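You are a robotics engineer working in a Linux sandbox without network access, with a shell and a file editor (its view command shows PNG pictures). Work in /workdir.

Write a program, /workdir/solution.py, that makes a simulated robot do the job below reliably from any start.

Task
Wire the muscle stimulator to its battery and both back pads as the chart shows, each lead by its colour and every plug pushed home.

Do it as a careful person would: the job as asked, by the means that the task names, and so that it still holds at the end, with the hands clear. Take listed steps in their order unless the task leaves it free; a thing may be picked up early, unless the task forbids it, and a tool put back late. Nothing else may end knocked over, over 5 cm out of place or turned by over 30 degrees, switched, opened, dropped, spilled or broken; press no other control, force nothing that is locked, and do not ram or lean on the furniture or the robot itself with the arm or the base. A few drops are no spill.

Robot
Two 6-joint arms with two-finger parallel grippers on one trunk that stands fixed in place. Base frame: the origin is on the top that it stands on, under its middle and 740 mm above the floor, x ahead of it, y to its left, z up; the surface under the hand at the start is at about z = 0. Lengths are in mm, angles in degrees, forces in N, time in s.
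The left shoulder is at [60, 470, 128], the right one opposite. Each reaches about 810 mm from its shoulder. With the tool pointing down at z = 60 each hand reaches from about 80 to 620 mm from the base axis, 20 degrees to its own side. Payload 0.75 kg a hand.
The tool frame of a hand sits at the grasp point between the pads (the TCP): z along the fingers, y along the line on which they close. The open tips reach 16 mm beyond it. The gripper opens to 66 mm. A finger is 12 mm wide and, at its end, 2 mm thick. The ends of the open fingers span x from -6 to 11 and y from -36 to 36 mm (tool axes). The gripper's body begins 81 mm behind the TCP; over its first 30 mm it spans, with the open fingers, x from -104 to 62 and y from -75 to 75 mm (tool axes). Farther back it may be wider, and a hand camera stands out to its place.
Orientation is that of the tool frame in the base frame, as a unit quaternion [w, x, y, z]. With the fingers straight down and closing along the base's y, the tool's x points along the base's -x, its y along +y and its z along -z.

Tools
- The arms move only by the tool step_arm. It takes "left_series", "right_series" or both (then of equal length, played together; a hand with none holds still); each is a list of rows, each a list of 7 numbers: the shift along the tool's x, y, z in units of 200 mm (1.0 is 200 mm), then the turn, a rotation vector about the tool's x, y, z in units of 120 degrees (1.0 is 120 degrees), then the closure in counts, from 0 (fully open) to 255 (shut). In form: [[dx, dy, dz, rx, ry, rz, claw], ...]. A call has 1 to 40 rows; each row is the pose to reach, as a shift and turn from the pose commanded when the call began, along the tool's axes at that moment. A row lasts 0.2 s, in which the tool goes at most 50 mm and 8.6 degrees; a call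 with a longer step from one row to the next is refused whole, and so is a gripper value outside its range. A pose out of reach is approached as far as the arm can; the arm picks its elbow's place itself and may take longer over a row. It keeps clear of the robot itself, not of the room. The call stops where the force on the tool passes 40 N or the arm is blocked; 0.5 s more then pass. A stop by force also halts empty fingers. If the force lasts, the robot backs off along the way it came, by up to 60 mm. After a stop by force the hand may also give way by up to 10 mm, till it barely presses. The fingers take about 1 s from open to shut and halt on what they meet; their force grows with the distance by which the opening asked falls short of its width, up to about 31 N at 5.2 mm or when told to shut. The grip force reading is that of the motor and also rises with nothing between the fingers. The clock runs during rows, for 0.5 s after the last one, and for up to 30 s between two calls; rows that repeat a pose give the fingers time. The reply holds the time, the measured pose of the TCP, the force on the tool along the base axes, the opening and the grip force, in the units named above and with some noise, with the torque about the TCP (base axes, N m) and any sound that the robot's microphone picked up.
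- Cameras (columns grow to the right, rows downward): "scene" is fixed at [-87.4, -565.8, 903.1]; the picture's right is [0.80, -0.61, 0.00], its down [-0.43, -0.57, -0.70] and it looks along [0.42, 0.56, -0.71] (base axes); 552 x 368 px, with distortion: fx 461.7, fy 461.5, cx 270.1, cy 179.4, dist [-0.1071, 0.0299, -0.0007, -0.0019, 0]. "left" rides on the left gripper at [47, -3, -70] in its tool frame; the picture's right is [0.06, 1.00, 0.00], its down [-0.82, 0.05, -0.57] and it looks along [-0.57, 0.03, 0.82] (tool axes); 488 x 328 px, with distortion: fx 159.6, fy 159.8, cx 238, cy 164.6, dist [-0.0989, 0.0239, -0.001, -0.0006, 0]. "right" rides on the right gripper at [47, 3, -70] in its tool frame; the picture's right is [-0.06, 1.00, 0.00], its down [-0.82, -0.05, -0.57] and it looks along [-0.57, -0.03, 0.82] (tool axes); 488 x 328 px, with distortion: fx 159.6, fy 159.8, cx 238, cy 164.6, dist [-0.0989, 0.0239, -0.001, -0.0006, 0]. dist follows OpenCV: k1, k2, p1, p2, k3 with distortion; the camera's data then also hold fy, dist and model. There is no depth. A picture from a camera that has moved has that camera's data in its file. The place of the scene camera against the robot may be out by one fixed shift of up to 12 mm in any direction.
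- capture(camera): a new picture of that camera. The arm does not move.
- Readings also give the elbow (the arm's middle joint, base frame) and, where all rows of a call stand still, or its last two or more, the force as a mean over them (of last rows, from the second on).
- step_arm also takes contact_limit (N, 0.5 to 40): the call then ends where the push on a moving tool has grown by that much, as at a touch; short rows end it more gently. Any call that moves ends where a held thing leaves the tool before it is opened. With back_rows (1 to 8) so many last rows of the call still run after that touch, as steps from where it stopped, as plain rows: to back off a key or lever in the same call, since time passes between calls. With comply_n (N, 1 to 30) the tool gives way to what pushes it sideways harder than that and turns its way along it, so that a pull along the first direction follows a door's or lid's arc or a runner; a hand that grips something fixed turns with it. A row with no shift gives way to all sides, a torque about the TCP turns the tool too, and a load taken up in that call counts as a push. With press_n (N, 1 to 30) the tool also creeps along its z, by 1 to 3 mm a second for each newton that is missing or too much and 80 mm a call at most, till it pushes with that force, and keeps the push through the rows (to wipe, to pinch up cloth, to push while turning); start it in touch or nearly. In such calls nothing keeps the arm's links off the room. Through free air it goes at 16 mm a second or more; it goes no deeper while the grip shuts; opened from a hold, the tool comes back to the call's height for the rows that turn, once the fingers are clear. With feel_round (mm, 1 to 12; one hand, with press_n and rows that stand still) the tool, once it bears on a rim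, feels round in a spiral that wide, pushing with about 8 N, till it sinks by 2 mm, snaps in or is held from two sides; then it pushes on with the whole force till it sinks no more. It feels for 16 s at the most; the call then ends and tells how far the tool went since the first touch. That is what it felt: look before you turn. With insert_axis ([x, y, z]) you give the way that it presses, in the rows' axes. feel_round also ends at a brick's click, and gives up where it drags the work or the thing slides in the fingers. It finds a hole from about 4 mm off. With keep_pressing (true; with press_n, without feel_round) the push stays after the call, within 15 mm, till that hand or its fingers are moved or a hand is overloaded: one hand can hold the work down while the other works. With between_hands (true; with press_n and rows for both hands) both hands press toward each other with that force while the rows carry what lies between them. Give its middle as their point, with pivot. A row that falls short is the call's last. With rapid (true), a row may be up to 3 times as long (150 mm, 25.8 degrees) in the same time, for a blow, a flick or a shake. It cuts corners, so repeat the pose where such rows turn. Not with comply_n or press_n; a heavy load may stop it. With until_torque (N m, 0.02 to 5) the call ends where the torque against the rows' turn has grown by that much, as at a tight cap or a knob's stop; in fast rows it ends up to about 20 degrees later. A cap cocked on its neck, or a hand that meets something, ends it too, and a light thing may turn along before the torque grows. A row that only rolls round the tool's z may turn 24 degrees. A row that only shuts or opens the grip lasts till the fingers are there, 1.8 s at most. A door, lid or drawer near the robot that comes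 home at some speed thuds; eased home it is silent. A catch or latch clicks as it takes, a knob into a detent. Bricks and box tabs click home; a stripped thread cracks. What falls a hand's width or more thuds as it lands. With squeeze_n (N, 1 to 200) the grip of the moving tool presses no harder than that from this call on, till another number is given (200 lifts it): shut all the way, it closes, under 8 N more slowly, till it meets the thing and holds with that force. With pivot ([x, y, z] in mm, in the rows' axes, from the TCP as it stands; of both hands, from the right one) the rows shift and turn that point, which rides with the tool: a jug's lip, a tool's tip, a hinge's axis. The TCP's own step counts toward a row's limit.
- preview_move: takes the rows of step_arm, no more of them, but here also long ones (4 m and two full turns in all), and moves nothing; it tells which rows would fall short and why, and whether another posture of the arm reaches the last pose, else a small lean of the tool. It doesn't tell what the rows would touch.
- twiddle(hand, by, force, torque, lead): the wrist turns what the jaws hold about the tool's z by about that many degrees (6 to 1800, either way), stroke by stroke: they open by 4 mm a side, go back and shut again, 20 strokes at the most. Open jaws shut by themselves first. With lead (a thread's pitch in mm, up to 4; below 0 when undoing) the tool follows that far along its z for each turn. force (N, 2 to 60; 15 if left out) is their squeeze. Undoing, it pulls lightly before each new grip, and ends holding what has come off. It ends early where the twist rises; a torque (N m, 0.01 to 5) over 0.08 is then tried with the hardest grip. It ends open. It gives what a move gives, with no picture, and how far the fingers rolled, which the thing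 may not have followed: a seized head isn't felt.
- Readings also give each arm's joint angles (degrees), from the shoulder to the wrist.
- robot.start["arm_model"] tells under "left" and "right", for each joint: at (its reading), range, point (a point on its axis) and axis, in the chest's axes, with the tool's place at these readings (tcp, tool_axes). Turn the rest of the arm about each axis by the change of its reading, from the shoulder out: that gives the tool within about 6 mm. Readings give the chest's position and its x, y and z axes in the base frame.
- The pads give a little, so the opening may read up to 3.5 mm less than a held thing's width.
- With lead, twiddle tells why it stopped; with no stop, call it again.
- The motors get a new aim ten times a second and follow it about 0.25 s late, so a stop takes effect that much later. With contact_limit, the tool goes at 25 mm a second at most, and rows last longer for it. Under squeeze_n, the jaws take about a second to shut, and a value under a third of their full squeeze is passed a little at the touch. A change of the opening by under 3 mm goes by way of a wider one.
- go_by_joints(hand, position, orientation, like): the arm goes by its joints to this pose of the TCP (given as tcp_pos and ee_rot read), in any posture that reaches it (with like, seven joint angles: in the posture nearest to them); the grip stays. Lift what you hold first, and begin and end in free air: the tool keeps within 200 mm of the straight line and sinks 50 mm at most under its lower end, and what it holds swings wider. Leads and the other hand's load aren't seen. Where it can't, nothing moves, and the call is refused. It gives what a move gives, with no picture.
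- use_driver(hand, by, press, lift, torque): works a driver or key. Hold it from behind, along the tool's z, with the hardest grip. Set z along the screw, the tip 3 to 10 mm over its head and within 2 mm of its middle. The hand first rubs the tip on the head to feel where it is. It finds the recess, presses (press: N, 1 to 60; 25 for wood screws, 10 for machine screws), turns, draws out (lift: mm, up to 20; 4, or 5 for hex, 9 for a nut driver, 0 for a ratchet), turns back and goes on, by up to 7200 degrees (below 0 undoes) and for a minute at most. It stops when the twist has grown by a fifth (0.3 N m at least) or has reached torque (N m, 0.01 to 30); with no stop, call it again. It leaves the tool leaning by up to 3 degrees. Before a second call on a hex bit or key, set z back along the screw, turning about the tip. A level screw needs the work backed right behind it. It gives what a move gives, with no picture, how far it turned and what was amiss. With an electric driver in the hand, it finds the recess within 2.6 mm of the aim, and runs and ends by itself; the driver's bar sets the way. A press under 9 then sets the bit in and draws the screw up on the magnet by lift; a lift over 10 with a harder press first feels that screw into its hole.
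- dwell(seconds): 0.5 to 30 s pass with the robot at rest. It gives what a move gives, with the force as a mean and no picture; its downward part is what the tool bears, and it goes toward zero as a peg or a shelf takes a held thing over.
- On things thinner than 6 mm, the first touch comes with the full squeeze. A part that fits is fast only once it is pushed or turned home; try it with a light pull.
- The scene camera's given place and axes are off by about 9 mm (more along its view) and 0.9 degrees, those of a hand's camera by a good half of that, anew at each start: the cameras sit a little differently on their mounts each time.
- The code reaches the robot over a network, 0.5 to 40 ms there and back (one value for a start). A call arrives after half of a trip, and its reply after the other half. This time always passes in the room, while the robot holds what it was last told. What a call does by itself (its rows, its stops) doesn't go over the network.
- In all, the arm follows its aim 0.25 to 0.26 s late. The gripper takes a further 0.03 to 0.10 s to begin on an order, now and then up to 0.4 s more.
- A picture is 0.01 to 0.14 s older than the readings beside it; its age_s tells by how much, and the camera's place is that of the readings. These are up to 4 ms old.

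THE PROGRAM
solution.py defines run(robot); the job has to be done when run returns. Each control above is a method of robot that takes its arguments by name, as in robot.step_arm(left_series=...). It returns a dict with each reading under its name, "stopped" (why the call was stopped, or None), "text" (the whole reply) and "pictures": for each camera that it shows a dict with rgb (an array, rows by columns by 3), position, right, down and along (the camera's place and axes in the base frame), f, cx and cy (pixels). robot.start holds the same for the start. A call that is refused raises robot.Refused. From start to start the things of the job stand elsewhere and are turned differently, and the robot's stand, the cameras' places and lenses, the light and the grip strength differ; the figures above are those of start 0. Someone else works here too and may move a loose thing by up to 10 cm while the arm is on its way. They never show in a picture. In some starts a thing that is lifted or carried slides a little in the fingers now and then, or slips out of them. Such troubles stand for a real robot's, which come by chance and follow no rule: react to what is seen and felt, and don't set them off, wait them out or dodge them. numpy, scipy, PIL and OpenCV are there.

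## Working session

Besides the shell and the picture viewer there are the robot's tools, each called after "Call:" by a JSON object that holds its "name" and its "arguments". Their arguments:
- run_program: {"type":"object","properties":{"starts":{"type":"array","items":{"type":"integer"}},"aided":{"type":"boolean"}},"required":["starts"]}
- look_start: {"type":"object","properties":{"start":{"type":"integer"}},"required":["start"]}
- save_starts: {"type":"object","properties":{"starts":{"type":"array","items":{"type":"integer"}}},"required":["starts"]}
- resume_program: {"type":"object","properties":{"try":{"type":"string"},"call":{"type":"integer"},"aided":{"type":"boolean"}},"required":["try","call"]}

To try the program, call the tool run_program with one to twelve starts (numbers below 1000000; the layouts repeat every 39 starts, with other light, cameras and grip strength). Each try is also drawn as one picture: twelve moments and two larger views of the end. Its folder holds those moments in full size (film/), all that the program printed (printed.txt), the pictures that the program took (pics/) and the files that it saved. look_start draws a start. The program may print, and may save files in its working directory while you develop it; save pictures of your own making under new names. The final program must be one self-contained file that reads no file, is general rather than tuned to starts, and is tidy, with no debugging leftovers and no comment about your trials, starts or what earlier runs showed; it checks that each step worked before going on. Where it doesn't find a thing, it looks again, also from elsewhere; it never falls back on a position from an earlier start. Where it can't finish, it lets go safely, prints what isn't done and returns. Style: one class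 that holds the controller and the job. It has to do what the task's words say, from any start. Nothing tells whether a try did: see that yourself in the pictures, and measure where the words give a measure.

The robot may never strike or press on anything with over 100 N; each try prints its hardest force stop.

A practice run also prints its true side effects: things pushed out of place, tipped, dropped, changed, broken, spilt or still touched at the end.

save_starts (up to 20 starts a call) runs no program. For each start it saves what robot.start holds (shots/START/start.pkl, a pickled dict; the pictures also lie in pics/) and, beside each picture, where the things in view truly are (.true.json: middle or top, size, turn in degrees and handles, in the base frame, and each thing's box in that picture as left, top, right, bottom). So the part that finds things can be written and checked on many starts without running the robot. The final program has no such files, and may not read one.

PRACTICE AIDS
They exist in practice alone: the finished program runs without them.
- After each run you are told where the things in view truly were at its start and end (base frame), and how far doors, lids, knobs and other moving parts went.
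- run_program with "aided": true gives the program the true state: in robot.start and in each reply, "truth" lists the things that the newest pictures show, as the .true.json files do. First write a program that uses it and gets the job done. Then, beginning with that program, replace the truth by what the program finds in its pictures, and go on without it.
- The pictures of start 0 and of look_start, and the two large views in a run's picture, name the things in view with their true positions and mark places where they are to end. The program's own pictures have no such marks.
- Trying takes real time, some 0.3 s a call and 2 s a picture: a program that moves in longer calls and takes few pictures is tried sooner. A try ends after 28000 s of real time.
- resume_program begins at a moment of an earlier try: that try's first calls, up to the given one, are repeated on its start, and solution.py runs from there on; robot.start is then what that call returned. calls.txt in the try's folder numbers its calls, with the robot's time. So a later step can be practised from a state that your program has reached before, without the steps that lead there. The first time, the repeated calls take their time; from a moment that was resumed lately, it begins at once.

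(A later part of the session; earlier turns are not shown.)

```bash
cd /workdir; cat src/d_see.py
```

```text
    # ------------------------------------------------------------------ the cameras

    def told_camera(self, picture):
        return self.pose(picture["position"], self.frame(picture["right"], picture["down"], picture["along"]))

    @staticmethod
    def make_lens(picture):
        focus = np.array([picture["f"], picture.get("fy", picture["f"])])
        centre = np.array([picture["cx"], picture["cy"]]) - 0.5
        distortion = np.array(picture.get("dist", np.zeros(5)), float)
        rows, columns = picture["rgb"].shape[:2]
        pixels = np.dstack(np.meshgrid(np.arange(columns), np.arange(rows))).astype(float)
        matrix = np.array([[focus[0], 0, centre[0]], [0, focus[1], centre[1]], [0, 0, 1]])
        flat = cv2.undistortPointsIter(pixels.reshape(-1, 1, 2), matrix, distortion, None, None, (3, 40, 1e-6))
        rays = np.dstack([flat.reshape(rows, columns, 2), np.ones((rows, columns))])
        return Record(focus=focus, centre=centre, distortion=distortion, rays=rays, size=np.array([columns, rows]))

    def project(self, lens, camera, points):
        local = self.within(camera, points)
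        depth = np.maximum(local[..., 2], 0.3 * np.hypot(local[..., 0], local[..., 1]) + 1e-6)
        x, y = local[..., 0] / depth, local[..., 1] / depth
        k1, k2, p1, p2, k3 = lens.distortion
        r2 = x * x + y * y
        scale = 1 + r2 * (k1 + r2 * (k2 + r2 * k3))
        return np.stack([x * scale + 2 * p1 * x * y + p2 * (r2 + 2 * x * x),
                         y * scale + p1 * (r2 + 2 * y * y) + 2 * p2 * x * y], -1) * lens.focus + lens.centre

    @staticmethod
    def sample(image, pixels):
        if image.ndim == 3:
            return np.stack([Wiring.sample(image[..., k], pixels) for k in range(image.shape[2])], -1)
        return map_coordinates(image, [pixels[..., 1], pixels[..., 0]], order=1, mode="nearest")

    def camera(self, view):
        arm = view.arm
        return self.forward(arm, view.angles + arm.offset + view.drift) @ self.mount(arm)

    def pixels(self, view, points):
        return self.project(view.arm.lens, self.camera(view), points)

    def at_height(self, view, pixels, height):
        """Where the rays through these pixels meet a level plane."""
        camera = self.camera(view)
        rays = self.sample(view.arm.lens.rays, np.asarray(pixels, float)) @ camera[:3, :3].T
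        return camera[:3, 3] + rays * (height - camera[2, 3]) / np.minimum(rays[..., 2:], -1e-3)

    def flatten(self, view, image, points):
        """The image as it falls on a grid of points."""
        return cv2.remap(image, self.pixels(view, points).astype(np.float32), None, cv2.INTER_LINEAR)

    def look(self, arm):
        rgb = self.robot.capture(camera=arm.side)["pictures"][arm.side]["rgb"].astype(np.float32)
        return Record(arm=arm, rgb=rgb, grey=rgb @ np.float32([0.3, 0.59, 0.11]), width=self.width(arm),
                      angles=self.read_angles(arm), drift=arm.drift.copy(), seen=[])

    def finger_outline(self, arm, mount):
        """Pixels along the edges of the open fingers, and the outward normals there."""
        part = np.linspace(0, 1, 8)[None, :, None]
        points = FINGER_EDGES[:, :1] * (1 - part) + FINGER_EDGES[:, 1:] * part + [0, FULL_OPENING / 2, 0]
        pixels = self.project(arm.lens, mount, np.stack([points * [1, -1, 1], points[:, ::-1]]))
        along = np.gradient(pixels, axis=2)
        normals = along[..., ::-1] * [1, -1] / np.linalg.norm(along, axis=-1, keepdims=True)
        return pixels.reshape(-1, 2), normals.reshape(-1, 2)

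    def calibrate_mount(self, arm, views):
        """Finds how the camera sits from the open fingers, which stand still in all its pictures."""
        mean = np.mean([view.grey for view in views], axis=0)
        level = np.log(mean + 10)

        def contrast(shift):
            pixels, normals = self.finger_outline(arm, self.shifted(arm.told_mount, shift))
            return np.tanh(3 * (self.sample(level, pixels + 4 * normals)
                                - self.sample(level, pixels - 4 * normals))).mean()

        coarse = max(itertools.product(np.arange(-15, 16, 3.0), repeat=3), key=contrast)
        arm.mount_error[:3] = max(np.add(coarse, list(itertools.product(range(-2, 3), repeat=3))), key=contrast)
        for reach in (4.0, 2.5, 1.5):
            pixels, normals = self.finger_outline(arm, self.mount(arm))
            line = pixels[:, None] + np.arange(-reach, reach + 0.01, 0.1)[:, None] * normals[:, None]
            across = 0.7 * normals[:, None]
            rise = gaussian_filter1d(self.sample(mean, line + across) - self.sample(mean, line - across), 3)
            edge, clear = line[np.arange(len(line)), rise.argmax(1)], rise.max(1) > 6

            def errors():
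                return ((self.finger_outline(arm, self.mount(arm))[0] - edge) * normals).sum(1) * clear / 0.3

            self.fit([(arm.mount_error, 0, [6] * 3 + [0.5 * DEG] * 3)], [(errors, [arm.mount_error])])
        return np.mean(clear & (np.abs(errors()) < 3))

    # ------------------------------------------------------------------ devices and chart

    @staticmethod
    def stamp(shapes, size, half):
        """A picture of (shape, shift to the right) pairs, each of that height, on a blank."""
        half = np.array(half) * STAMP_SCALE
        rows, columns = np.indices(2 * half[::-1] + 1)
        image = np.zeros(rows.shape, np.uint8)
        for shape, shift in shapes:
            x, y, unit = columns - half[0], rows - half[1], size * STAMP_SCALE / 14
            if shape in GLYPHS:
                strokes = [np.reshape(stroke, (-1, 2)) * [unit, -unit] + half + [shift * STAMP_SCALE, 0]
                           for stroke in GLYPHS[shape]]
                cv2.polylines(image, [np.int32(np.round(16 * stroke)) for stroke in strokes],
                              False, 255, int(2.4 * unit), cv2.LINE_AA, 4)
            else:
                distance = np.hypot(x, y) if shape == "dot" else np.maximum(abs(x), abs(y))
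                image = np.uint8(255 * np.clip(7 * unit + 0.5 - distance, 0, 1))
        return image.astype(np.float32) / 255

    def make_marks(self):
        """The holes, labels and squares by which devices and chart are located."""
        marks = []

        def add(owner, socket, kind, at, ink, shapes, size, half):
            marks.append(Record(owner=owner, socket=socket, kind=kind, at=np.array([*at, 0.0]),
                                half=np.array(half), image=ink * self.stamp(shapes, size, half)))

        for socket, (owner, along, across) in SOCKETS.items():
            ink, row = -1 if owner == "stimulator" else 1, SOCKET_HEIGHT + LABEL_RISE
            add(owner, socket, "hole", (along, SOCKET_HEIGHT), -1, [("dot", 0)],
                4.6 if socket in GLYPHS else 6.2, (7, 7))
            if socket in GLYPHS:
                add(owner, socket, "label", (along, row), ink, [(socket, 0)], 13, (11, 9))
                add("chart", socket, "label", (across, CHART_LABEL_ROW), ink, [(socket, 0)], 24, (15, 18))
        for middle in OUT_LETTERS.values():
            add("battery", "OUT", "label", (middle, SOCKET_HEIGHT + LABEL_RISE), 1,
                [(letter, along - middle) for letter, along in OUT_LETTERS.items()], 12, (10, 9))
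        for at in CHART_SQUARES:
            add("chart", None, "square", at, -1, [("square", 0)], 21, (15, 16))
        return marks

    def face(self, owner, place=None):
        """The frame of a thing's front: x to the right, y up it, z out of it.

        A place is (x, y, heading) of the middle of the front's lower edge.
        """
        x, y, heading = self.places[owner] if place is None else place
        lean, foot = (CHART_LEAN, CHART_FOOT) if owner == "chart" else (0.0, TABLE)
        ahead = np.array([np.cos(heading), np.sin(heading), 0])
        up, out = np.cos(lean) * UP + np.sin(lean) * ahead, np.sin(lean) * UP - np.cos(lean) * ahead
        return self.pose([x, y, foot], np.column_stack([[ahead[1], -ahead[0], 0], up, out]))

    def socket_place(self, socket):
        """The middle of a socket's mouth, and the direction into it."""
        owner, along, _ = SOCKETS[socket]
        face = self.face(owner)
        return self.apply(face, [along, SOCKET_HEIGHT, 0]), -face[:3, 2]

    def match_mark(self, view, camera, mark, reach):
        """The pixel of a mark within reach of where it is expected, or None."""
        face, fine = self.face(mark.owner), 4
        steps = [(0, 0, 0), (.5, 0, 0), (0, .5, 0), (-.5, 0, 0), (0, -.5, 0)]
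        around = self.project(view.arm.lens, camera, self.apply(face, mark.at + steps))
        affine = (around[1:3] - around[3:]).T
        half = np.ceil(np.abs(affine) @ mark.half).astype(int)
        low = np.round(around[0]).astype(int) - half - reach
        high = low + 2 * (half + reach) + 1
        if (low.min() < 0 or (high > view.arm.lens.size).any()
                or np.linalg.svd(affine, compute_uv=False)[1] * mark.half.min() < 2.6):
            return None
        scale = fine * affine @ np.diag([1, -1]) / STAMP_SCALE

        def draw(image, shift, blur):
            origin = fine * (half + shift) + (fine - 1) / 2 - scale @ mark.half * STAMP_SCALE
            large = cv2.warpAffine(image, np.column_stack([scale, origin]), (fine * (2 * half + 1)).tolist())
            return cv2.resize(cv2.GaussianBlur(large, (0, 0), blur * fine), None,
                              fx=1 / fine, fy=1 / fine, interpolation=cv2.INTER_AREA)

        region = np.s_[low[1]:high[1], low[0]:high[0]]
        window = view.rgb[region].min(2) if mark.kind == "square" else view.grey[region]
        shift = np.zeros(2)
        inside = draw(np.ones_like(mark.image), shift, 0.1) > 0.5
        model = draw(mark.image, shift, 0.6)
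        scores = cv2.matchTemplate(window, model, cv2.TM_CCOEFF_NORMED, mask=inside.astype(np.float32))
        _, best, _, (column, row) = cv2.minMaxLoc(np.nan_to_num(scores, posinf=0, neginf=0))
        if best < 0.7:
            return None
        values = window[row:row + len(model), column:column + model.shape[1]][inside]
        for _ in range(3):
            down, right = np.gradient(model)
            basis = np.column_stack([model[inside], -right[inside], -down[inside],
                                     np.ones(len(values)), *np.nonzero(inside)])
            weights = np.linalg.lstsq(basis, values, rcond=None)[0]
            if weights[0] < 14:
                return None
            shift += 0.85 * np.clip(weights[1:3] / weights[0], -0.7, 0.7)
            model = draw(mark.image, shift, 0.6)
        if np.std(values - basis @ weights) > 0.52 * weights[0] * model[inside].std():
            return None
        return low + half + [column, row] + shift

    def match_marks(self, view, reach, owners=None):
        camera = self.camera(view)
        marks = [mark for mark in self.marks if mark.owner in (owners or self.places)
                 and not (mark.kind == "hole" and mark.socket in self.filled)]
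        found = [(mark, self.match_mark(view, camera, mark, reach)) for mark in marks]
        view.seen = [(mark, pixel) for mark, pixel in found if pixel is not None]

    def search_marks(self, view, groups, owner, distances, rows, span):
        """Seeks groups of marks on upright fronts at any of these distances.

        Gives (score, [(mark, pixel), ...], the owner's rough place) for each group's best match.
        """
        step = 2.0 if owner == "chart" else 1.0
        middle = self.camera(view)[1, 3]
        across, up = np.meshgrid(np.arange(-span, span, step), np.arange(rows[1], rows[0], -step))
        grid = np.dstack([across, up, 0 * up])
        faces = [self.face(owner, (distance, middle, 0.0)) for distance in distances]
        flats = [self.flatten(view, view.grey, self.apply(face, grid)) for face in faces]
        ripple = np.float32(np.indices(up.shape).sum(0) % 2) * 8
        results = []
        for group in groups:
            low = np.min([mark.at[:2] - mark.half for mark in group], axis=0)
            high = np.max([mark.at[:2] + mark.half for mark in group], axis=0)
            model = np.zeros(np.int32((high - low)[::-1] * STAMP_SCALE) + 2, np.float32)
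            for mark in group:
                column, row = np.int32(STAMP_SCALE * (np.abs(mark.at[:2] - [low[0], high[1]]) - mark.half))
                model[row:row + len(mark.image), column:column + mark.image.shape[1]] = mark.image
            stride = int(step * STAMP_SCALE)
            model = cv2.GaussianBlur(model, (0, 0), stride)[::stride, ::stride]
            peaks = [cv2.minMaxLoc(cv2.matchTemplate(flat + ripple, model, cv2.TM_CCOEFF_NORMED)) for flat in flats]
            best = int(np.argmax([peak[1] for peak in peaks]))
            column, row = peaks[best][3]
            origin = grid[row, column] - [low[0], high[1], 0]
            pixels = self.pixels(view, self.apply(faces[best], [origin + mark.at for mark in group]))
            place = np.r_[self.apply(faces[best], origin * [1, 0, 0])[:2], 0.0]
            results.append((peaks[best][1], list(zip(group, pixels)), place))
        return results

    def search_devices(self, view):
        """Recognises sockets anywhere in a picture; gives the rough places of their devices."""
        groups = [[mark for mark in self.marks if mark.socket == socket and mark.owner != "chart"
                   and not (mark.kind == "hole" and socket in self.filled)]
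                  for socket in SOCKETS if socket != "POWER"]
        back = self.camera(view)[0, 3]
        distances = back + np.geomspace(max(300 - back, 70), max(460 - back, 120), 7)
        view.seen, rough = [], []
        for score, pairs, place in sorted(self.search_marks(view, groups, "battery", distances, (0, 115), 240),
                                          key=lambda result: -result[0]):
            taken = any(np.linalg.norm(pixel - other) < 6 for _, pixel in pairs for _, other in view.seen)
            if score > (0.78 if len(pairs) > 1 else 0.86) and not taken:
                view.seen += pairs
                rough.append((pairs[0][0].owner, place))
        return rough

    def search_chart(self, view):
        group = [mark for mark in self.marks if mark.owner == "chart" and mark.socket in ("1", "2", "3", "4")]
        score, pairs, place = self.search_marks(view, [group], "chart", (470, 510, 550, 590), (170, 290), 330)[0]
        view.seen += pairs if score > 0.75 else []
        return [("chart", place)] if score > 0.75 else []

    def mark_errors(self, view):
        faces = {owner: self.face(owner) for owner in {mark.owner for mark, _ in view.seen}}
        points = [self.apply(faces[mark.owner], mark.at) for mark, _ in view.seen]
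        return self.pixels(view, points) - [pixel for _, pixel in view.seen]

    def adjust(self, views, unknowns, spread, rounds=5):
        """Fits the unknowns, and each view's drift, to the marks seen in the views."""
        views = [view for view in views if view.seen]
        terms = [(lambda view=view: self.mark_errors(view).ravel() / spread,
                  [view.drift, view.arm.offset, view.arm.mount_error,
                   *(self.places[owner] for owner in {mark.owner for mark, _ in view.seen})]) for view in views]
        self.fit(unknowns + [(view.drift, 0, 0.15 * DEG) for view in views], terms, rounds)

    def calibrate(self, views):
        """Finds the joints' offsets and the places of devices and chart from these pictures."""
        def adopt(sightings):
            for owner in {owner for owner, _ in sightings}:
                self.places[owner] = np.median([place for name, place in sightings if name == owner], axis=0)

        def refine(spread):
            places = [(place, place.copy() * [1, 1, 0], [50, 50, 0.2]) for place in self.places.values()]
            self.adjust(views, of_arms + places, spread)

        of_arms = [(arm.offset, 0, np.array([1.5, 1.5, 1.5, 4, 4, 4]) * DEG) for arm in self.arms]
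        of_arms += [(arm.mount_error, arm.mount_error.copy(), [0.3] * 3 + [0.2 * DEG] * 3) for arm in self.arms]
        adopt([sighting for view in views for sighting in self.search_devices(view)])
        for spread in (8, 2, 0.7):
            refine(spread)
        adopt([sighting for view in views for sighting in self.search_chart(view)])
        refine(1.5)
        for reach, spread in ((5, 0.4), (3, 0.12)):
            for view in views:
                self.match_marks(view, reach)
            refine(spread)
        good = [name for view in views if view.seen for (mark, _), error in zip(view.seen, self.mark_errors(view))
                if np.linalg.norm(error) < 0.5 for name in (mark.owner, view.arm.side)]
        return (all(good.count(owner) >= 3 for owner in [*DEVICES, "chart"])
                and all(good.count(arm.side) >= 25 for arm in self.arms))

    def station(self, arm, x, y, z, heading=0, pitch=0, roll=0):
        """A pose that is given for the left hand, and mirrored for the right."""
        return self.pose([x, arm.sign * y, z], self.attitude(arm.sign * heading, pitch, arm.sign * roll))

    def look_from(self, stations):
        """Pictures by both hands from pairs of stations."""
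        views = []
        for pair in stations:
            self.send([self.plan(arm, [self.station(arm, *values)]) for arm, values in zip(self.arms, pair)], 2)
            views += [self.look(arm) for arm in self.arms]
        return views

    def survey(self):
        """Looks at devices and chart until arms and cameras are calibrated. Gives the pictures."""
        for arm in self.arms:
            self.anchor(arm)
        views = []
        for shift in ((0, 0, 0), (15, 45, 10), (-15, -30, 20)):
            stations = SURVEY_STATIONS + (*shift, 0, 0, 0)
            views += self.look_from(zip(stations, np.roll(stations, 3, axis=0)))
            for arm in self.arms:
                self.calibrate_mount(arm, [view for view in views if view.arm is arm])
            if self.calibrate(views):
                break
        missing = [owner for owner in [*DEVICES, "chart"] if owner not in self.places]
        if missing:
            raise self.Setback(f"the {missing[0]} is not to be seen")
        return views
```

```bash
cd /workdir; cat src/e_plugs.py
```

```text
    # ------------------------------------------------------------------ seeing the plugs

    @staticmethod
    def fingers(opening):
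        return (FINGER_CORNERS + [0, opening / 2, 0]) * [[[1, 1, 1]], [[1, -1, 1]]]

    @staticmethod
    def disc(size):
        return cv2.getStructuringElement(cv2.MORPH_ELLIPSE, (size, size))

    def open_pixels(self, view):
        """1 where the fingers leave the view free, else 0."""
        mask = np.ones(view.grey.shape, np.uint8)
        for finger in self.project(view.arm.lens, self.mount(view.arm), self.fingers(view.width)):
            corner = view.arm.lens.size * [finger[:, 0].mean() > view.arm.lens.centre[0], 1]
            cv2.fillConvexPoly(mask, cv2.convexHull(np.int32(np.round([*finger, corner]))), 0)
        return cv2.erode(mask, np.ones((5, 5), np.uint8)).astype(np.float32)

    def on_bench(self, points):
        """Whether points lie on the part of the table between the arms' bases and the devices."""
        x, y = points[..., 0], points[..., 1]
        free = (x > 50) & (x < self.places["chart"][0] - 100) & (np.hypot(x - 30, abs(y) - 470) > 110)
        for owner, (half_width, _, _) in DEVICES.items():
            local = self.within(self.face(owner), points)
            free &= (local[..., 2] > 4) | (abs(local[..., 0]) > half_width + 4)
        return free

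    def table_grid(self, view, height, step):
        """Points at that height round the camera, and which of them show the bench."""
        camera = self.camera(view)
        reach = 1.6 * (camera[2, 3] - height)
        x, y = np.mgrid[max(camera[0, 3] - reach, 40):min(camera[0, 3] + reach, 480):step,
                        camera[1, 3] - reach:camera[1, 3] + reach:step]
        grid = np.dstack([x, y, np.full_like(x, height)])
        near = np.hypot(x - camera[0, 3], y - camera[1, 3]) < reach
        return grid, near & self.on_bench(grid) & (self.flatten(view, view.open, grid) > 0.99)

    def read_tints(self, view):
        """Gives each pixel its share, from 0 to 1, of each lead's colour."""
        view.open = self.open_pixels(view)
        level = np.log(cv2.GaussianBlur(view.rgb, (0, 0), 0.6) + 6)
        grid, shown = self.table_grid(view, TABLE, 6.0)
        samples = self.flatten(view, level, grid)[shown] if shown.sum() > 60 else level[view.open > 0]
        view.level = level = level - np.median(samples, axis=0)
        tint = level[..., [0, 2]] - level[..., 1:2]
        view.shares = {}
        for colour, own in TINTS.items():
            size = np.hypot(*own)
            along, across = tint @ own / size, abs(tint @ [-own[1], own[0]]) / size
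            view.shares[colour] = np.float32(np.clip(1.6 * along / size - 0.3, 0, 1)
                                             * np.clip(2.5 - across / (0.04 + 0.2 * abs(along)), 0, 1))
        shine = cv2.morphologyEx(level.min(2), cv2.MORPH_TOPHAT, self.disc(9)) > 0.15
        shine &= level.max(2) > 0.2
        for share in view.shares.values():
            share[shine] = cv2.morphologyEx(share, cv2.MORPH_CLOSE, self.disc(9))[shine]
        coloured = cv2.dilate(np.linalg.norm(tint - TINTS["black"], axis=2), np.ones((3, 3), np.uint8))
        coloured += cv2.dilate(np.uint8((level[..., 0] > 0.3) & (tint[..., 1] < -0.33)), np.ones((5, 5), np.uint8))
        # Unlike a shadow on the blue table, a black lead is as free of blue as the fingers are.
        red, _, blue = np.median(level[view.open == 0], axis=0)
        neutral = (level[..., 0] - 1.1 * level[..., 2]) / np.clip(red - blue, 0.18, 0.36)
        view.shares["black"] = np.float32(
            np.clip((neutral - 0.35) / 0.53, 0, 1)
            * np.clip(0.6 - level[..., 2] / 0.3, 0, 1) * np.clip((0.6 - coloured) / 0.15, 0, 1))

    def plug_pose(self, state):
        """The pose of a plug from its (x, y, z, heading, rise)."""
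        return self.pose(state[:3], self.turn(UP * state[3]) @ self.turn([0, -state[4], 0]))

    def outline_depth(self, lens, camera, pose, pixels):
        """How many pixels deep each pixel lies within the outline of each part of a plug."""
        depths = []
        for points in PLUG_PARTS:
            part = self.project(lens, camera, self.apply(pose, points))
            hull = part[cv2.convexHull(np.float32(part), returnPoints=False).ravel()]
            along = np.roll(hull, -1, 0) - hull
            normals = along[:, ::-1] * [-1, 1] / (np.linalg.norm(along, axis=1, keepdims=True) + 1e-9)
            depths.append((normals @ pixels.T - (hull * normals).sum(1, keepdims=True)).min(0))
        return np.array(depths)

    def fit_outline(self, view, colour, place, guesses, spread):
        """Fits a plug's outline to a colour, from the best of these states; place(state) is its pose.

        Gives the state, and a score that is 1 for a plug that is seen whole and alone.
        """
        lens, camera, share = view.arm.lens, self.camera(view), view.shares[colour]
        scale = lens.focus[0] / max(self.within(camera, place(guesses[0])[:3, 3])[2], 30)

        def surroundings(states, margin, stride):
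            corners = np.vstack([self.project(lens, camera, self.apply(place(state), np.vstack(PLUG_PARTS)))
                                 for state in states])
            low = np.clip(corners.min(0) - margin, 0, lens.size).astype(int)
            high = np.clip(corners.max(0) + margin, 0, lens.size).astype(int)
            pixels = np.mgrid[low[0]:high[0]:stride, low[1]:high[1]:stride].reshape(2, -1).T
            pixels = pixels[view.open[pixels[:, 1], pixels[:, 0]] > 0]
            return pixels, share[pixels[:, 1], pixels[:, 0]]

        def errors(state, blur):
            depth = self.outline_depth(lens, camera, place(state), pixels).max(0)
            return (strength[0] * (1 + np.tanh((depth - 0.1) / blur)) / 2 - values) / 0.3

        strength, stride = np.ones(1), max(int(1.5 * scale), 1)
        pixels, values = surroundings(guesses, 3, stride)
        start = np.array(min(guesses, key=lambda guess: np.square(errors(guess, 1 + scale)).sum()), float)
        state = start.copy()
        for blur, stride in ((1 + scale, stride), (1.1, 1)):
            pixels, values = surroundings([state], 3 + 2 * blur, stride)
            self.fit([(state, start, spread), (strength, 1, 0.3)],
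                     [(lambda: errors(state, blur), [state, strength])], 4)
        depths = self.outline_depth(lens, camera, place(state), pixels)
        front, back = self.project(lens, camera, self.apply(place(state), [(10, 0, 0), (-10, 0, 0)]))
        aside = abs((pixels - back) @ ((front - back)[::-1] * [1, -1]))
        barrel, outer = depths[0] > 1, depths.max(0)
        tail, rim = (depths[0] < -1) & (outer > 0.5), (outer < -1.5) & (outer > -4)
        if barrel.sum() < 200 * scale ** 2 or tail.sum() < 3 or rim.sum() < 20:
            return state, 0.0
        middle = aside < 0.5 * aside[barrel].max()
        nose = rim & middle & ((pixels - front) @ (front - back) > 0)
        disc = self.disc(2 * int(4.5 * scale + 0.5) + 1)
        bulk = 0.3 * values + 0.7 * cv2.morphologyEx(share, cv2.MORPH_OPEN, disc)[pixels[:, 1], pixels[:, 0]]
        spill = max(1.8 * bulk[rim].mean(), bulk[nose].sum() / (nose.sum() + 1))
        return state, 0.8 * values[barrel & ~middle].mean() + 0.2 * values[tail].mean() - spill

    def fit_lying(self, view, colour, near, headings):
        guesses = [[*(near[:2] + along * self.ahead(heading)[:2]), TABLE + PLUG_RADIUS, heading, 0]
                   for heading in headings for along in (0, 6, -6)]
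        state, score = self.fit_outline(view, colour, self.plug_pose, guesses, [10, 10, 0.05, 0.5, 0.002])
        plug = Record(colour=colour, place=state[:3], heading=state[3], radius=PLUG_RADIUS, behind=0,
                      range=np.linalg.norm(state[:3] - self.camera(view)[:3, 3]))
        if colour == "black":
            along, across = np.mgrid[-10:11:2.0, -4:5:2.0]
            barrel = self.apply(self.plug_pose(state), np.dstack([along, across, 0 * along]))
            level = np.median(self.flatten(view, view.level, barrel), axis=(0, 1))
            score -= 2.5 * max(np.linalg.norm(level[[0, 2]] - level[1] - TINTS[colour]) - 0.08, 0)
        plug.handles = self.trace_cable(view, plug) if score > 0.3 else []
        astray = not self.places["right pad"][1] - 160 < state[1] < self.places["left pad"][1] + 200
        pixel = self.pixels(view, plug.place)
        cut_off = min(*pixel, *(view.arm.lens.size - pixel)) < 10
        plug.score = score - 0.25 * (astray or cut_off) - 0.03 * (5 - sum(30 < spot.behind < 55 for spot in plug.handles))
        for spot in (plug, *plug.handles):
            spot.crowding = self.crowding(view, spot) if plug.range < CLOSE_RANGE else 0
        return plug

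    def find_plugs(self, view, colours):
        """The loose plugs of these colours that a picture shows on the table."""
        self.read_tints(view)
        grid, shown = self.table_grid(view, TABLE + PLUG_RADIUS, 2.0)
        pixels = self.pixels(view, grid).astype(np.float32)
        plugs = []
        for colour in colours:
            flat = cv2.remap(view.shares[colour] * view.open, pixels, None, cv2.INTER_LINEAR)
            thick = cv2.GaussianBlur(flat, (0, 0), 2.5) - 0.8 * cv2.GaussianBlur(flat, (0, 0), 12)
            peaks = shown & (thick > 0.35) & (thick == cv2.dilate(thick, np.ones((17, 17), np.uint8)))
            found = []
            for middle in grid[peaks][np.argsort(-thick[peaks])[:4]]:
                plug = self.fit_lying(view, colour, middle, np.arange(-170, 180, 20) * DEG)
                if plug.score < 0.75:
                    turned = self.fit_lying(view, colour, plug.place, plug.heading + np.arange(160, 201, 10) * DEG)
                    plug = max(plug, turned, key=lambda fit: fit.score)
                if plug.score > 0.36 and all(np.linalg.norm(plug.place - other.place) > 15 for other in found):
                    found.append(plug)
            plugs += found
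        return plugs

    def trace_cable(self, view, plug):
        """The spots by which a lying plug can be taken if its barrel is not free: its pin and its cable."""
        def spot(behind):
            return Record(colour=plug.colour, place=place, heading=heading, radius=CABLE_RADIUS, behind=behind)

        share = view.shares[plug.colour] * view.open
        place, heading = plug.place + 25 * self.ahead(plug.heading), plug.heading
        spots, place = [spot(-25)], plug.place - 21 * self.ahead(heading)
        for behind in range(26, 90, 5):
            bends = np.arange(-24, 25, 3) * DEG * min((behind - 21) / 15, 1)
            rays = [[place - length * self.ahead(heading + bend) for length in range(3, 15, 2)] for bend in bends]
            seen = self.flatten(view, share, np.array(rays)).mean(1) - 0.5 * abs(bends)
            heading += bends[seen.argmax()]
            place = np.r_[(place - 5 * self.ahead(heading))[:2], max(place[2] - 1.5, TABLE + CABLE_RADIUS)]
            spots += [spot(behind)] if seen.max() > 0.3 else []
        return spots

    def crowding(self, view, spot):
        """How much stray cable lies on and beside a spot where fingers would close; 0 for none."""
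        along, across = np.meshgrid(np.linspace(-7 - 0.7 * spot.radius, 3 + spot.radius, 20),
                                    np.linspace(-1, 1, 27) * max(spot.radius + 5, 9))
        points = self.apply(self.plug_pose([*spot.place, spot.heading, 0]), np.dstack([along, across, 0 * along]))
        seen = {colour: self.flatten(view, share * view.open, points) > 0.5 for colour, share in view.shares.items()}
        coloured = np.uint8(np.any([mask for colour, mask in seen.items() if colour != "black"], axis=0))
        light = self.flatten(view, view.level.max(2), points)
        # A blurred edge passes for black, and that of yellow for green too.
        seen["black"] &= (light < -0.2) & (cv2.dilate(coloured, np.ones((9, 9), np.uint8)) == 0)
        seen["green"] &= cv2.dilate(np.uint8(seen["yellow"]), np.ones((9, 9), np.uint8)) == 0
        if spot.behind == 0:
            seen["black"] |= (light < np.median(light, axis=1, keepdims=True) - 0.5) & (np.hypot(along, across) < 7)
        seen[spot.colour] &= (abs(across) > spot.radius + 3) & (spot.behind >= 0)
        stray = np.any(list(seen.values()), axis=0)
        beside = max((stray & (side * across > spot.radius + 1)).any(0).mean() for side in (1, -1))
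        return 10 * stray[(abs(across) < 7) & (abs(across) > 3.5 * (spot.behind < 0))].mean() + beside

    def snags(self, view):
        """Where, round the lifted fingertips, another lead looks as thick as if it hung there,
        and whether one lies on the held barrel."""
        self.read_tints(view)
        held, lens, mount = view.arm.held, view.arm.lens, self.mount(view.arm)
        x, y = np.mgrid[-14:24:0.6, -14:14:0.6].reshape(2, -1)
        pixels = self.project(lens, mount, np.column_stack([x, y, 8 + 0 * x]))
        dark_lines = cv2.morphologyEx(view.level.max(2), cv2.MORPH_BLACKHAT, self.disc(15)) > 0.3
        shares = {**view.shares, "black": view.shares["black"] * dark_lines}
        thick = np.any([self.sample(cv2.morphologyEx(share * view.open, cv2.MORPH_OPEN, self.disc(5)), pixels) > 0.5
                        for colour, share in shares.items() if colour != held.colour], axis=0)
        barrel = self.outline_depth(lens, mount, self.grip(held.state), pixels)[0] > 2
        return thick, not held.behind and np.mean(thick & barrel) > 0.005

    def grip(self, state):
        """A held plug's pose in the tool frame."""
        return self.pose(0, self.attitude()) @ self.plug_pose(state)

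    def edge_scores(self, view, camera, poses):
        """How clearly a picture shows the edges of a plug's barrel in each of these poses."""
        level = cv2.GaussianBlur(view.rgb, (0, 0), 0.6) / 100
        pixels = self.project(view.arm.lens, camera, [self.apply(pose, PLUG_EDGES) for pose in poses])
        along = np.gradient(pixels, axis=2)
        along *= 0.8 / np.linalg.norm(along, axis=-1, keepdims=True)
        steps = [np.linalg.norm(self.sample(level, pixels + step) - self.sample(level, pixels - step), axis=-1)
                 for step in (along[..., ::-1] * [1, -1], along)]
        return (np.sqrt(steps[0] + 0.01) - np.sqrt(steps[1] + 0.01)).mean((1, 2))

    def fit_grip(self, view, expected):
        """The state of the plug in the fingers, found by its edges, and how clear these are."""
        # The plug may lie farther forward, nearer to the camera, or with its pin higher.
        modes = np.array([[1, 0, 0, 0, 0], [-0.5, 0, 0.87, 0, 0], [0, 0, 0, 0, DEG]])
        changes = np.array(list(itertools.product(np.arange(-12, 12, 0.6), [0], range(-24, 25, 4))))
        for scale in (1, 1, 1, 0.5, 0.25, 0):
            scores = self.edge_scores(view, self.mount(view.arm), map(self.grip, expected + changes @ modes))
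            best = np.argmax(scores - np.log1p(np.abs(changes) / [3, 3, 6]) @ [0.02, 0.05, 0.025])
            change = changes[best]
            changes = change + scale * np.array(list(itertools.product((-1, 0, 1), repeat=3))) * [0.4, 1.5, 2]
        return expected + change @ modes, scores[best]
```

```bash
cd /workdir; cat src/f_hand.py
```

```text
    # ------------------------------------------------------------------ choosing poses

    def clearance(self, pose, opening, spare=None):
        """How far the hand stays from devices, chart, trunk and the plugs in all sockets but one."""
        fingers = self.fingers(opening)
        part = np.linspace(0, 1, 12)[:, None, None, None]
        points = self.apply(pose, np.vstack([(part * fingers + (1 - part) * fingers[:, :1]).reshape(-1, 3), BODY]))
        gaps = [self.within(self.face("chart"), points)[:, 2], np.hypot(points[:, 0], points[:, 1]) - TRUNK_RADIUS]
        for owner, (half_width, height, hump) in DEVICES.items():
            across, up, out = self.within(self.face(owner), points).T
            gaps.append(np.max([abs(across) - half_width, up - height - np.clip(-out - 15, 0, hump), out], axis=0))
        for socket in self.filled - {spare}:
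            mouth, inward = self.socket_place(socket)
            nearest = mouth - np.outer(np.clip((mouth - points) @ inward, 0, 30), inward)
            gaps.append(np.linalg.norm(points - nearest, axis=1) - PLUG_RADIUS)
        return np.min(gaps)

    def reaches(self, arm, pose):
        wrist = self.apply(pose, [0, 0, -HAND_LENGTH])
        return np.linalg.norm(wrist - arm.points[1]) < ARM_REACH and self.inverse(arm, pose) is not None

    def allowed(self, arm, pose):
        """Asks the robot whether it could take a pose near its own base."""
        if np.linalg.norm(pose[:2, 3] - arm.points[0, :2]) > 300:
            return True
        rows = self.rows(arm, [self.command_for(arm, self.inverse(arm, pose))])
        try:
            return "every row is in reach" in self.robot.preview_move(**{arm.side + "_series": rows})["text"]
        except self.robot.Refused:
            return False

    def grasp_pose(self, spot, way):
        """The tool's pose round a lying plug or a spot of its cable, with the fingertips near the table."""
        rotation = self.attitude(spot.heading / DEG + way.flip, way.pitch, way.roll)
        tips = TABLE + (TIP_GAP if spot.behind <= 0 else -TIP_GAP)
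        depth = (spot.place[2] + (self.fingers(2 * spot.radius) @ rotation[2]).min() - tips) / rotation[2, 2]
        return self.pose(spot.place - rotation @ [0.5, 0, depth], rotation)

    def choose_grasp(self, arms, spot, direct):
        """The easiest way for one of these arms to take a spot, or None. A direct way suits plugging in."""
        ways, flips, tilts = [], [0] if direct else [0, 180], [0, -7, 7] + ([] if direct else [20, -25])
        for flip, tilt, roll in itertools.product(flips, tilts, (0, 8, -8, 16, -16, 25, -25)):
            way = Record(spot=spot, direct=direct, flip=flip, pitch=tilt + (0 if spot.behind else GRIP_PITCH),
                         roll=roll, opening=GRIP_OPENING + 2 * (spot.radius - PLUG_RADIUS))
            pose = self.grasp_pose(spot, way)
            above = self.shifted(pose, -HOVER * pose[:3, 2])
            gap = min(self.clearance(step, way.opening) for step in [pose, *self.between(pose, above, 30, 10)])
            cost = abs(roll) + 1.5 * abs(tilt) + flip / 4 + 8 * max(4 - gap, 0)
            ways += [(cost + np.linalg.norm(spot.place - arm.points[1]) / 20, arm, way, pose, above)
                     for arm in arms if gap > -4]
        for _, arm, way, pose, above in sorted(ways, key=lambda entry: entry[0]):
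            if self.reaches(arm, pose) and self.reaches(arm, above) and self.allowed(arm, pose):
                return Record(arm=arm, **vars(way))
        return None

    def choose_way(self, spots, socket):
        """The way to take the first of these spots that can be taken, or None."""
        for spot in spots:
            way = None if spot.behind else self.choose_grasp(self.servers(socket), spot, True)
            way = way or self.choose_grasp(self.arms, spot, False)
            if way:
                return way
        return None

    def handles(self, plug, socket):
        """The spots by which to take a plug. The barrel comes first, unless it is crowded or has failed."""
        def cost(spot):
            same = sum(abs(spot.behind - behind) < 12 for behind in self.tried[socket])
            if spot is plug:
                return spot.crowding + same
            return (spot.crowding + 0.8 + abs(spot.behind - 33) / 300
                    + 0.3 * same + 0.3 * np.count_nonzero(self.tried[socket]))

        return sorted([plug, *plug.handles], key=cost)

    def front(self):
        """How far ahead the devices' fronts are when they stand against the batten."""
        return self.places["chart"][0] - CHART_SETBACK

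    def slack(self, socket):
        """How far a socket can give way before its device stands against the batten."""
        return max(self.front() - self.socket_place(socket)[0][0], 0)

    def seat(self, socket, back=0.0, roll=0.0):
        """The pose of a plug that stands so far out of its home in a socket."""
        mouth, inward = self.socket_place(socket)
        rotation = np.column_stack([inward, np.cross(UP, inward), UP]) @ self.turn([roll * DEG, 0, 0])
        return self.pose(mouth - (HALF_BARREL + back) * inward, rotation)

    def usual_grip(self):
        """A well held plug's pose in the tool frame."""
        return self.pose([0.5, 0, 11], self.attitude(0, GRIP_PITCH).T)

    def roll_for(self, arm, socket):
        """The least lean to its own side (degrees) with which an arm serves a socket, or None."""
        for roll in -arm.sign * np.arange(0, 25, 4):
            if self.reaches(arm, self.seat(socket, -self.slack(socket) - 10, roll) @ np.linalg.inv(self.usual_grip())):
                return roll
        return None

    def servers(self, socket):
        """The arms that can plug into a socket, the nearer one first."""
        across = self.socket_place(socket)[0][1]
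        return [arm for arm in sorted(self.arms, key=lambda arm: -arm.sign * across)
                if self.roll_for(arm, socket) is not None]

    # ------------------------------------------------------------------ taking and laying down

    def rise(self, arm):
        """Draws the hand back along its fingers, then up to where it passes over everything."""
        for _ in range(2):
            pose = self.tool(arm)
            missing = TRAVEL_HEIGHT - pose[2, 3]
            if missing > 12:
                clear = self.shifted(pose, -min(missing, HOVER) * pose[:3, 2])
                clear = clear if self.reaches(arm, clear) else self.shifted(pose, missing / 2 * UP)
                self.move(arm, clear, self.shifted(clear, (TRAVEL_HEIGHT - clear[2, 3]) * UP), step=20, free=False)
        if not arm.command_known:
            self.anchor(arm)

    def park(self, arm):
        rest = self.station(arm, *REST)
        if np.linalg.norm(self.tool(arm)[:3, 3] - rest[:3, 3]) > 20:
            self.rise(arm)
            self.move(arm, rest)

    def go(self, arm, goal):
        """Takes a hand to a pose by a way over everything, with the other arm out of the way."""
        self.park(self.right if arm is self.left else self.left)
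        change = self.difference(self.tool(arm), goal)
        if np.linalg.norm(change[:2]) < 25 and np.linalg.norm(change[3:]) < 20 * DEG:
            arrived = self.move(arm, goal, step=20)
        else:
            self.rise(arm)
            over = self.shifted(goal, max(TRAVEL_HEIGHT - goal[2, 3], 0) * UP)
            arrived = self.move(arm, over, goal, step=25 if arm.held else 35)
        if not arrived:
            raise self.Setback(f"the {arm.side} hand was stopped on its way")

    def look_at(self, arm, point, back, aside, height, pitch):
        """A picture of a point from before it."""
        for nearer in range(0, 300, 20):
            goal = self.pose([point[0] - back, point[1] + aside + arm.sign * nearer, height],
                             self.attitude(-np.arctan2(arm.sign * nearer, back + 60) / DEG, pitch))
            if self.reaches(arm, goal):
                break
        self.go(arm, goal)
        return self.look(arm)

    def settle(self, arm, goal, point, tolerance, tries=6):
        """Moves until a point of the tool is at its goal within the tolerance along each tool axis."""
        for _ in range(tries):
            if not self.move(arm, goal, step=12):
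                raise self.Setback(f"the {arm.side} hand was stopped near its goal")
            if (abs(self.within(goal, self.apply(self.tool(arm), point)) - point) < tolerance).all():
                return

    def sight(self, view, plug, reach):
        """A plug as a picture shows it near where it was last seen, or None."""
        near = [(other.score - distance / 300, other) for other in self.note_plugs(view, [plug.colour])
                for distance in [np.linalg.norm(other.place - plug.place)] if distance < reach]
        return max(near, key=lambda entry: entry[0], default=(0, None))[1]

    def close_in(self, plug, socket):
        """Follows a plug until a hand sees it from right above, or failing that from near by."""
        for _ in range(3):
            last, way = plug, self.choose_way([plug], socket)
            arm = way.arm if way else self.left if last.place[1] > 0 else self.right
            self.plugs, plug = [other for other in self.plugs if other is not last], None
            if way:
                goal, arm.opening = self.grasp_pose(last, way), way.opening
                self.go(arm, self.shifted(goal, goal[:3, :3] @ [-16, 0, -HOVER]))
                plug = self.sight(self.look(arm), last, 130)
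            if plug is None:
                arm.opening = FULL_OPENING
                plug = self.sight(self.look_at(arm, last.place, 0, 0, 125, 10), last, 130)
            if plug is None:
                raise self.Setback(f"the {last.colour} plug is not where it was seen")
            if np.linalg.norm(plug.place - last.place) < 12 and np.cos(plug.heading - last.heading) > 0.95:
                break
        return plug

    def take(self, way, socket):
        """Picks a plug up from the table."""
        arm, spot, goal = way.arm, way.spot, self.grasp_pose(way.spot, way)
        arm.opening = way.opening
        self.tried[socket].append(spot.behind)
        change = self.difference(self.tool(arm), self.shifted(goal, -HOVER * goal[:3, 2]))
        if np.linalg.norm(change[:3]) > 30 or np.linalg.norm(change[3:]) > 12 * DEG:
            self.go(arm, self.shifted(goal, -HOVER * goal[:3, 2]))
        self.settle(arm, self.shifted(goal, -24 * goal[:3, 2]), [0, 0, 12], [2, 1.5, 3], 3)
        if not spot.behind:
            seen = self.sight(self.look(arm), spot, 6)
            spot = seen if seen and np.cos(seen.heading - spot.heading) > 0.95 else spot
            goal = self.grasp_pose(spot, way)
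        self.settle(arm, self.shifted(goal, -8 * goal[:3, 2]), [0, 0, 12], [1.3, 1.3, 1], 3)
        self.move(arm, goal, step=5, free=False)
        high = self.tool(arm)[2, 3] - goal[2, 3]
        if high > (2 if spot.behind > 0 else 0.8):
            self.move(arm, self.shifted(goal, -min(high, 2.5) * UP), step=5, free=False)
        self.set_opening(arm, 0)
        lying, beside = self.within(self.tool(arm) @ self.pose(0, self.attitude()),
                                    [spot.place, spot.place + self.ahead(spot.heading + np.pi / 2)])
        lying += (beside - lying) * lying[1] / (lying[1] - beside[1]) + GRIP_CREEP
        self.hold(arm, socket, [*lying, way.flip * DEG, way.pitch * DEG * (1 if way.flip else -1)], spot.behind)
        self.plugs = [other for other in self.plugs if other.colour != spot.colour
                      or (np.linalg.norm(other.place - spot.place) > 15 + abs(spot.behind) and other.score > 0.6)]
        self.lift(arm)

    def hold(self, arm, socket, state, behind=0):
        arm.held = Record(socket=socket, colour=self.wiring[socket], behind=behind,
                          taken=np.array(state), state=np.array(state))

    def lift(self, arm):
        """Lifts what the fingers have closed on, and puts it back unless that is the one lead alone."""
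        low = self.tool(arm)
        self.rise(arm)
        high = self.tool(arm)
        try:
            self.check_alone(arm)
        except self.Setback:
            if self.width(arm) > 0.6:
                self.move(arm, high, self.shifted(low, -20 * low[:3, 2]), step=20, free=False)
            if self.width(arm) > 11:
                self.move(arm, self.shifted(low, 3 * UP), step=7, free=False)
            self.let_go(arm)
            raise

    def check_alone(self, arm):
        """Checks that no other lead has come along. What only lies behind the fingers shifts as the hand moves."""
        view = self.look(arm)
        self.check_grip(view)
        first, covered = self.snags(view)
        if covered or first.mean() > 0.01:
            pose = self.tool(arm)
            inward = np.sign(self.within(pose, arm.points[0])[1])
            self.move(arm, self.shifted(pose, 25 * inward * pose[:3, 1]), step=15, free=False)
            view = self.look(arm)
            self.check_grip(view)
            second, still_covered = self.snags(view)
            if still_covered or np.mean(second & (first | covered)) > 0.01:
                raise self.Setback("another lead was caught in the fingers")

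    def check_grip(self, view):
        """Measures how the plug sits in the fingers now."""
        held = view.arm.held
        if view.width < (0.6 if held.behind else 11):
            raise self.Setback(f"the {held.colour} plug is not in the fingers")
        if not held.behind:
            state, score = self.fit_grip(view, held.taken)
            held.state = state if score > 0.15 else held.state

    def lay_pose(self, arm, place, heading):
        """The tool's pose in which the held plug lies at that place."""
        spot = place - arm.held.behind * self.ahead(heading)
        goal = self.plug_pose([*spot[:2], TABLE + PLUG_RADIUS + 1, heading, 0]) @ np.linalg.inv(self.grip(arm.held.state))
        goal[2, 3] += max(TABLE + TIP_GAP - self.apply(goal, self.fingers(GRIP_OPENING))[..., 2].min(), 0)
        return goal

    def lay(self, arm, place, heading):
        """Lays the held plug on the table and lets go. One that dangles lands first, and its cable behind it."""
        goal, dangling = self.lay_pose(arm, place, heading), max(arm.held.behind - 20, 0)
        self.go(arm, self.shifted(goal, (20 + abs(arm.held.behind)) * UP + 0.8 * dangling * self.ahead(heading)))
        self.move(arm, goal, step=7, free=False)
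        self.let_go(arm)

    def let_go(self, arm):
        """Opens the fingers, draws back, and notes where the plug has come to lie."""
        colour, arm.held = arm.held.colour, None
        self.set_opening(arm, GRIP_OPENING)
        self.rise(arm)
        self.set_opening(arm, FULL_OPENING)
        self.note_plugs(self.look(arm), [colour])

    def lay_down(self, arm):
        """Lays the held plug on a clear spot near by, from which a hand can take it to its socket."""
        held, servers = arm.held, self.servers(arm.held.socket)
        taker = servers[0] if len(servers) == 1 else arm
        now = self.tool(arm) @ self.grip(held.state)
        sides = self.places["right pad"][1] - 90, self.places["left pad"][1] + 90
        if taker is arm:
            across = np.clip(arm.sign * max(arm.sign * now[1, 3], 60), *sides)
            heading = np.clip(np.arctan2(now[1, 0], now[0, 0]), -70 * DEG, 70 * DEG)
        else:
            across, heading = -60 * arm.sign, -45 * DEG * arm.sign
        middle = np.array([np.clip(now[0, 3], 200, self.front() - 110), across])
        self.go(arm, self.pose([middle[0] + 20, across + 60 * arm.sign, 160], self.attitude(0, 8)))
        view = self.look(arm)
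        self.check_grip(view)
        self.read_tints(view)
        grid, shown = self.table_grid(view, TABLE + CABLE_RADIUS, 3.0)
        room = np.min([3 * cv2.distanceTransform(np.uint8(shown & (self.flatten(view, share, grid) < 0.3)), cv2.DIST_L2, 5)
                       + 10 * (colour == held.colour) for colour, share in view.shares.items()], axis=0)
        merit = np.minimum(room, 30) - np.abs(grid[..., :2] - middle) @ [0.06, 0.1]
        merit -= 50 * ((grid[..., 1] < sides[0]) | (grid[..., 1] > sides[1]) | (grid[..., 0] < 130))
        for place in grid.reshape(-1, 3)[np.argsort(-merit.ravel())[:2500:5]]:
            goal = self.lay_pose(arm, place, heading)
            again = self.plug_pose([*place[:2], TABLE + PLUG_RADIUS, heading, 0]) @ np.linalg.inv(self.usual_grip())
            if all(self.reaches(hand, self.shifted(pose, 60 * UP + [8, -8 * hand.sign, 0]))
                   and self.clearance(pose, GRIP_OPENING) > 15 for hand, pose in ((arm, goal), (taker, again))):
                self.tried[held.socket] = [behind for behind in self.tried[held.socket] if behind]
                return self.lay(arm, place, heading)
        raise self.Setback(f"no room to lay the {held.colour} plug down")

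    # ------------------------------------------------------------------ plugging in

    def tip(self, arm):
        """The place of the held plug's tip."""
        length = HALF_BARREL + PIN_LENGTH[arm.held.colour]
        return self.apply(self.tool(arm) @ self.grip(arm.held.state), [length, 0, 0])

    def line_up(self, arm, socket, roll, gap, aim=0.0):
        """Holds the pin's tip that far before a socket, the more exactly the nearer it is."""
        grip, pin = self.grip(arm.held.state), PIN_LENGTH[arm.held.colour]
        goal = self.shifted(self.seat(socket, pin + gap, roll) @ np.linalg.inv(grip), aim)
        if self.inverse(arm, goal) is None:
            raise self.Setback(f"socket {socket} is out of reach")
        if np.linalg.norm(self.difference(self.tool(arm), goal)[1:3]) > 20:
            self.go(arm, goal)
        tolerance = (0.6 + gap / 12) * np.array([2, 1, 1])
        self.settle(arm, goal, self.apply(grip, [HALF_BARREL + pin, 0, 0]), tolerance)

    def follow_socket(self, arm, socket):
        """Sights the socket between the fingers. False if it is not where it was."""
        view, owner = self.look(arm), SOCKETS[socket][0]
        self.check_grip(view)
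        self.match_marks(view, 6, [owner])
        own = [mark.socket == socket for mark, _ in view.seen]
        if not any(own) or np.abs(self.mark_errors(view)[own]).max(1).min() > 3.5:
            return False
        place = self.places[owner]
        self.adjust([view], [(place, place.copy(), [0.7, 0.7, 0.2 * DEG])], 0.2)
        arm.drift = view.drift.copy()
        return True

    def slant(self, arm, inward):
        """How the camera's line of sight over the pin's tip falls for each mm into a socket."""
        ray = self.tip(arm) - (self.tool(arm) @ self.mount(arm))[:3, 3]
        return ray / (ray @ inward) - inward

    def push(self, arm, socket, roll, aim=None):
        """Feeds the pin into a socket until it snaps home or goes no farther. True if it is well in.

        The tip comes down the line of sight, which meets the hole however far off that is, and keeps the height
        at which it touches. With no aim, the pin is in the hole already. The joints are soft, so what the plug
        falls short of each step is kept as a force along its axis, a smaller one till the pin has entered.
        A loose device slides back and squares up against the batten; the hand turns with it.
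        """
        pin = PIN_LENGTH[arm.held.colour]
        from_tip = np.linalg.inv(self.grip(arm.held.state) @ self.pose([HALF_BARREL + pin, 0, 0], np.eye(3)))
        mouth, inward = self.socket_place(socket)
        skew, slack, slant = self.places[SOCKETS[socket][0]][2], self.slack(socket), self.slant(arm, inward)
        point, left = self.tip(arm), np.cross(UP, inward)
        line, heading, force, lift = np.r_[point[:2], mouth[2]], skew, 0.0, 0.0
        touched = entered = aim is None
        self.snapped = False
        for _ in range(70):
            depth = (point - mouth) @ inward
            if not touched:
                line = mouth + aim + np.clip(depth + (1.5 if force < 0.3 else -0.7), -3, 1.2) * slant
                touched = force > 1 or depth > 4
            if not entered and depth > 4.5 + (slack if force > 2.5 else 0):
                entered, line = True, np.r_[point[:2], line[2] + np.clip(point[2] - line[2], -0.5, 1)]
            if force > (PUSH_FORCE if entered else ENTRY_FORCE) or depth > pin + slack + 8:
                break
            heading = skew * np.clip(1 - (depth - pin + 4) / (slack + 2), 0, 1)
            ahead, miss = self.ahead(heading), line - point
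            lift = np.clip(lift + 0.5 * touched * (miss[2] - np.clip(miss[2], -0.8, 0.8)), -4, 4)
            step = (2.5 if force < 5 else 1.5) * ahead + (0.3 if entered else 1) * (miss @ left) * left
            goal = self.pose(point + step + (miss[2] + lift) * UP,
                             self.turn(heading * UP) @ self.turn([roll * DEG, 0, 0]))
            going = self.exert(arm, goal @ from_tip, point, force * ahead)
            moved, point = (self.tip(arm) - point) @ ahead, self.tip(arm)
            strain = -ahead @ self.reading[arm.side + "_ft_force"]
            if self.snapped or not going or self.width(arm) < 11 or strain > STRAIN_LIMIT:
                break
            give = 1000 * (np.square(self.levers(arm, point) @ ahead) / STIFFNESS).sum()
            force = max(force + np.clip((2.5 - moved) / give * min(1 + force / 2, 2.2), -2, 1.2), 0)
        self.exert(arm, self.tool(arm), point, np.zeros(3))
        depth = (self.tip(arm) - mouth) @ inward
        inside = pin if self.snapped else np.clip(depth - slack, 0, pin)
        if depth > 4:
            self.put_socket(socket, self.tip(arm) - inside * self.ahead(heading), heading)
        return inside > 7

    def put_socket(self, socket, mouth, heading):
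        """Notes that a socket's device has moved to there."""
        owner, along, _ = SOCKETS[socket]
        self.places[owner][:] = *(mouth + along * self.ahead(heading + np.pi / 2))[:2], heading

    def back_out(self, arm, socket):
        """Draws the pin straight back from a socket. False if the socket has come along with it."""
        mouth, inward = self.socket_place(socket)
        way_back = 18 + (self.tip(arm) - mouth) @ inward
        self.move(arm, self.shifted(self.tool(arm), -way_back * inward), step=5, free=False)
        view = self.look(arm)
        self.check_grip(view)
        self.match_marks(view, 8, [SOCKETS[socket][0]])
        if any(mark.socket == socket for mark, _ in view.seen):
            return True
        self.put_socket(socket, self.tip(arm) - 5 * inward, np.arctan2(inward[1], inward[0]))
        return False

    def push_again(self, arm, socket, roll, gap):
        """Takes a plug that sticks in its socket afresh, squarely, and pushes it on."""
        grip = self.usual_grip()
        goal, arm.opening = self.seat(socket, gap, roll) @ np.linalg.inv(grip), GRIP_OPENING
        self.go(arm, self.shifted(goal, -45 * goal[:3, 2]))
        self.settle(arm, goal, grip[:3, 3], [1.5, 0.8, 0.8])
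        self.set_opening(arm, 0)
        self.hold(arm, socket, [-0.5, 0, -11, 0, -GRIP_PITCH * DEG])
        self.push(arm, socket, roll)
        self.leave_plug(arm)

    def approach(self, arm, socket, gaps):
        """Brings the pin up to a socket, sighting it at each gap. Gives the hand's lean."""
        for _ in range(3):
            roll = self.roll_for(arm, socket)
            if roll is None:
                raise self.Setback(f"socket {socket} is out of reach")
            if self.clearance(self.seat(socket, 2, roll) @ np.linalg.inv(self.grip(arm.held.state)), 16) < 0:
                raise self.Setback(f"the {arm.held.colour} plug sits askew in the fingers")
            for gap in gaps:
                self.line_up(arm, socket, roll, gap)
                if not self.follow_socket(arm, socket) and gap > 10:
                    break
            else:
                return roll
            self.find_device(arm, socket)
            gaps = (40, 18, 9)
        raise self.Setback(f"socket {socket} is not to be seen between the fingers")

    def plug_in(self, arm, socket):
        """Puts the held plug into a socket and lets go of it there."""
        self.find_device(arm, socket)
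        if self.popped:
            raise self.Setback("a plug was pulled out")
        for count, (left, up) in enumerate(AIMS):
            roll = self.approach(arm, socket, (14,) if count else (40, 18, 9))
            inward = self.socket_place(socket)[1]
            aim = left * np.cross(UP, inward) + up * UP
            self.line_up(arm, socket, roll, 4.5, aim - 5 * self.slant(arm, inward))
            if self.push(arm, socket, roll, aim):
                break
            if not self.back_out(arm, socket):
                self.push(arm, socket, roll)
                break
            if not arm.command_known:
                self.line_up(arm, socket, roll, 40)
                self.anchor(arm)
        else:
            raise self.Setback(f"the {arm.held.colour} plug did not go into socket {socket}")
        self.filled.add(socket)
        self.tried[socket].clear()
        self.leave_plug(arm)

    def leave_plug(self, arm):
        arm.held = None
        self.set_opening(arm, GRIP_OPENING)
        self.rise(arm)
```

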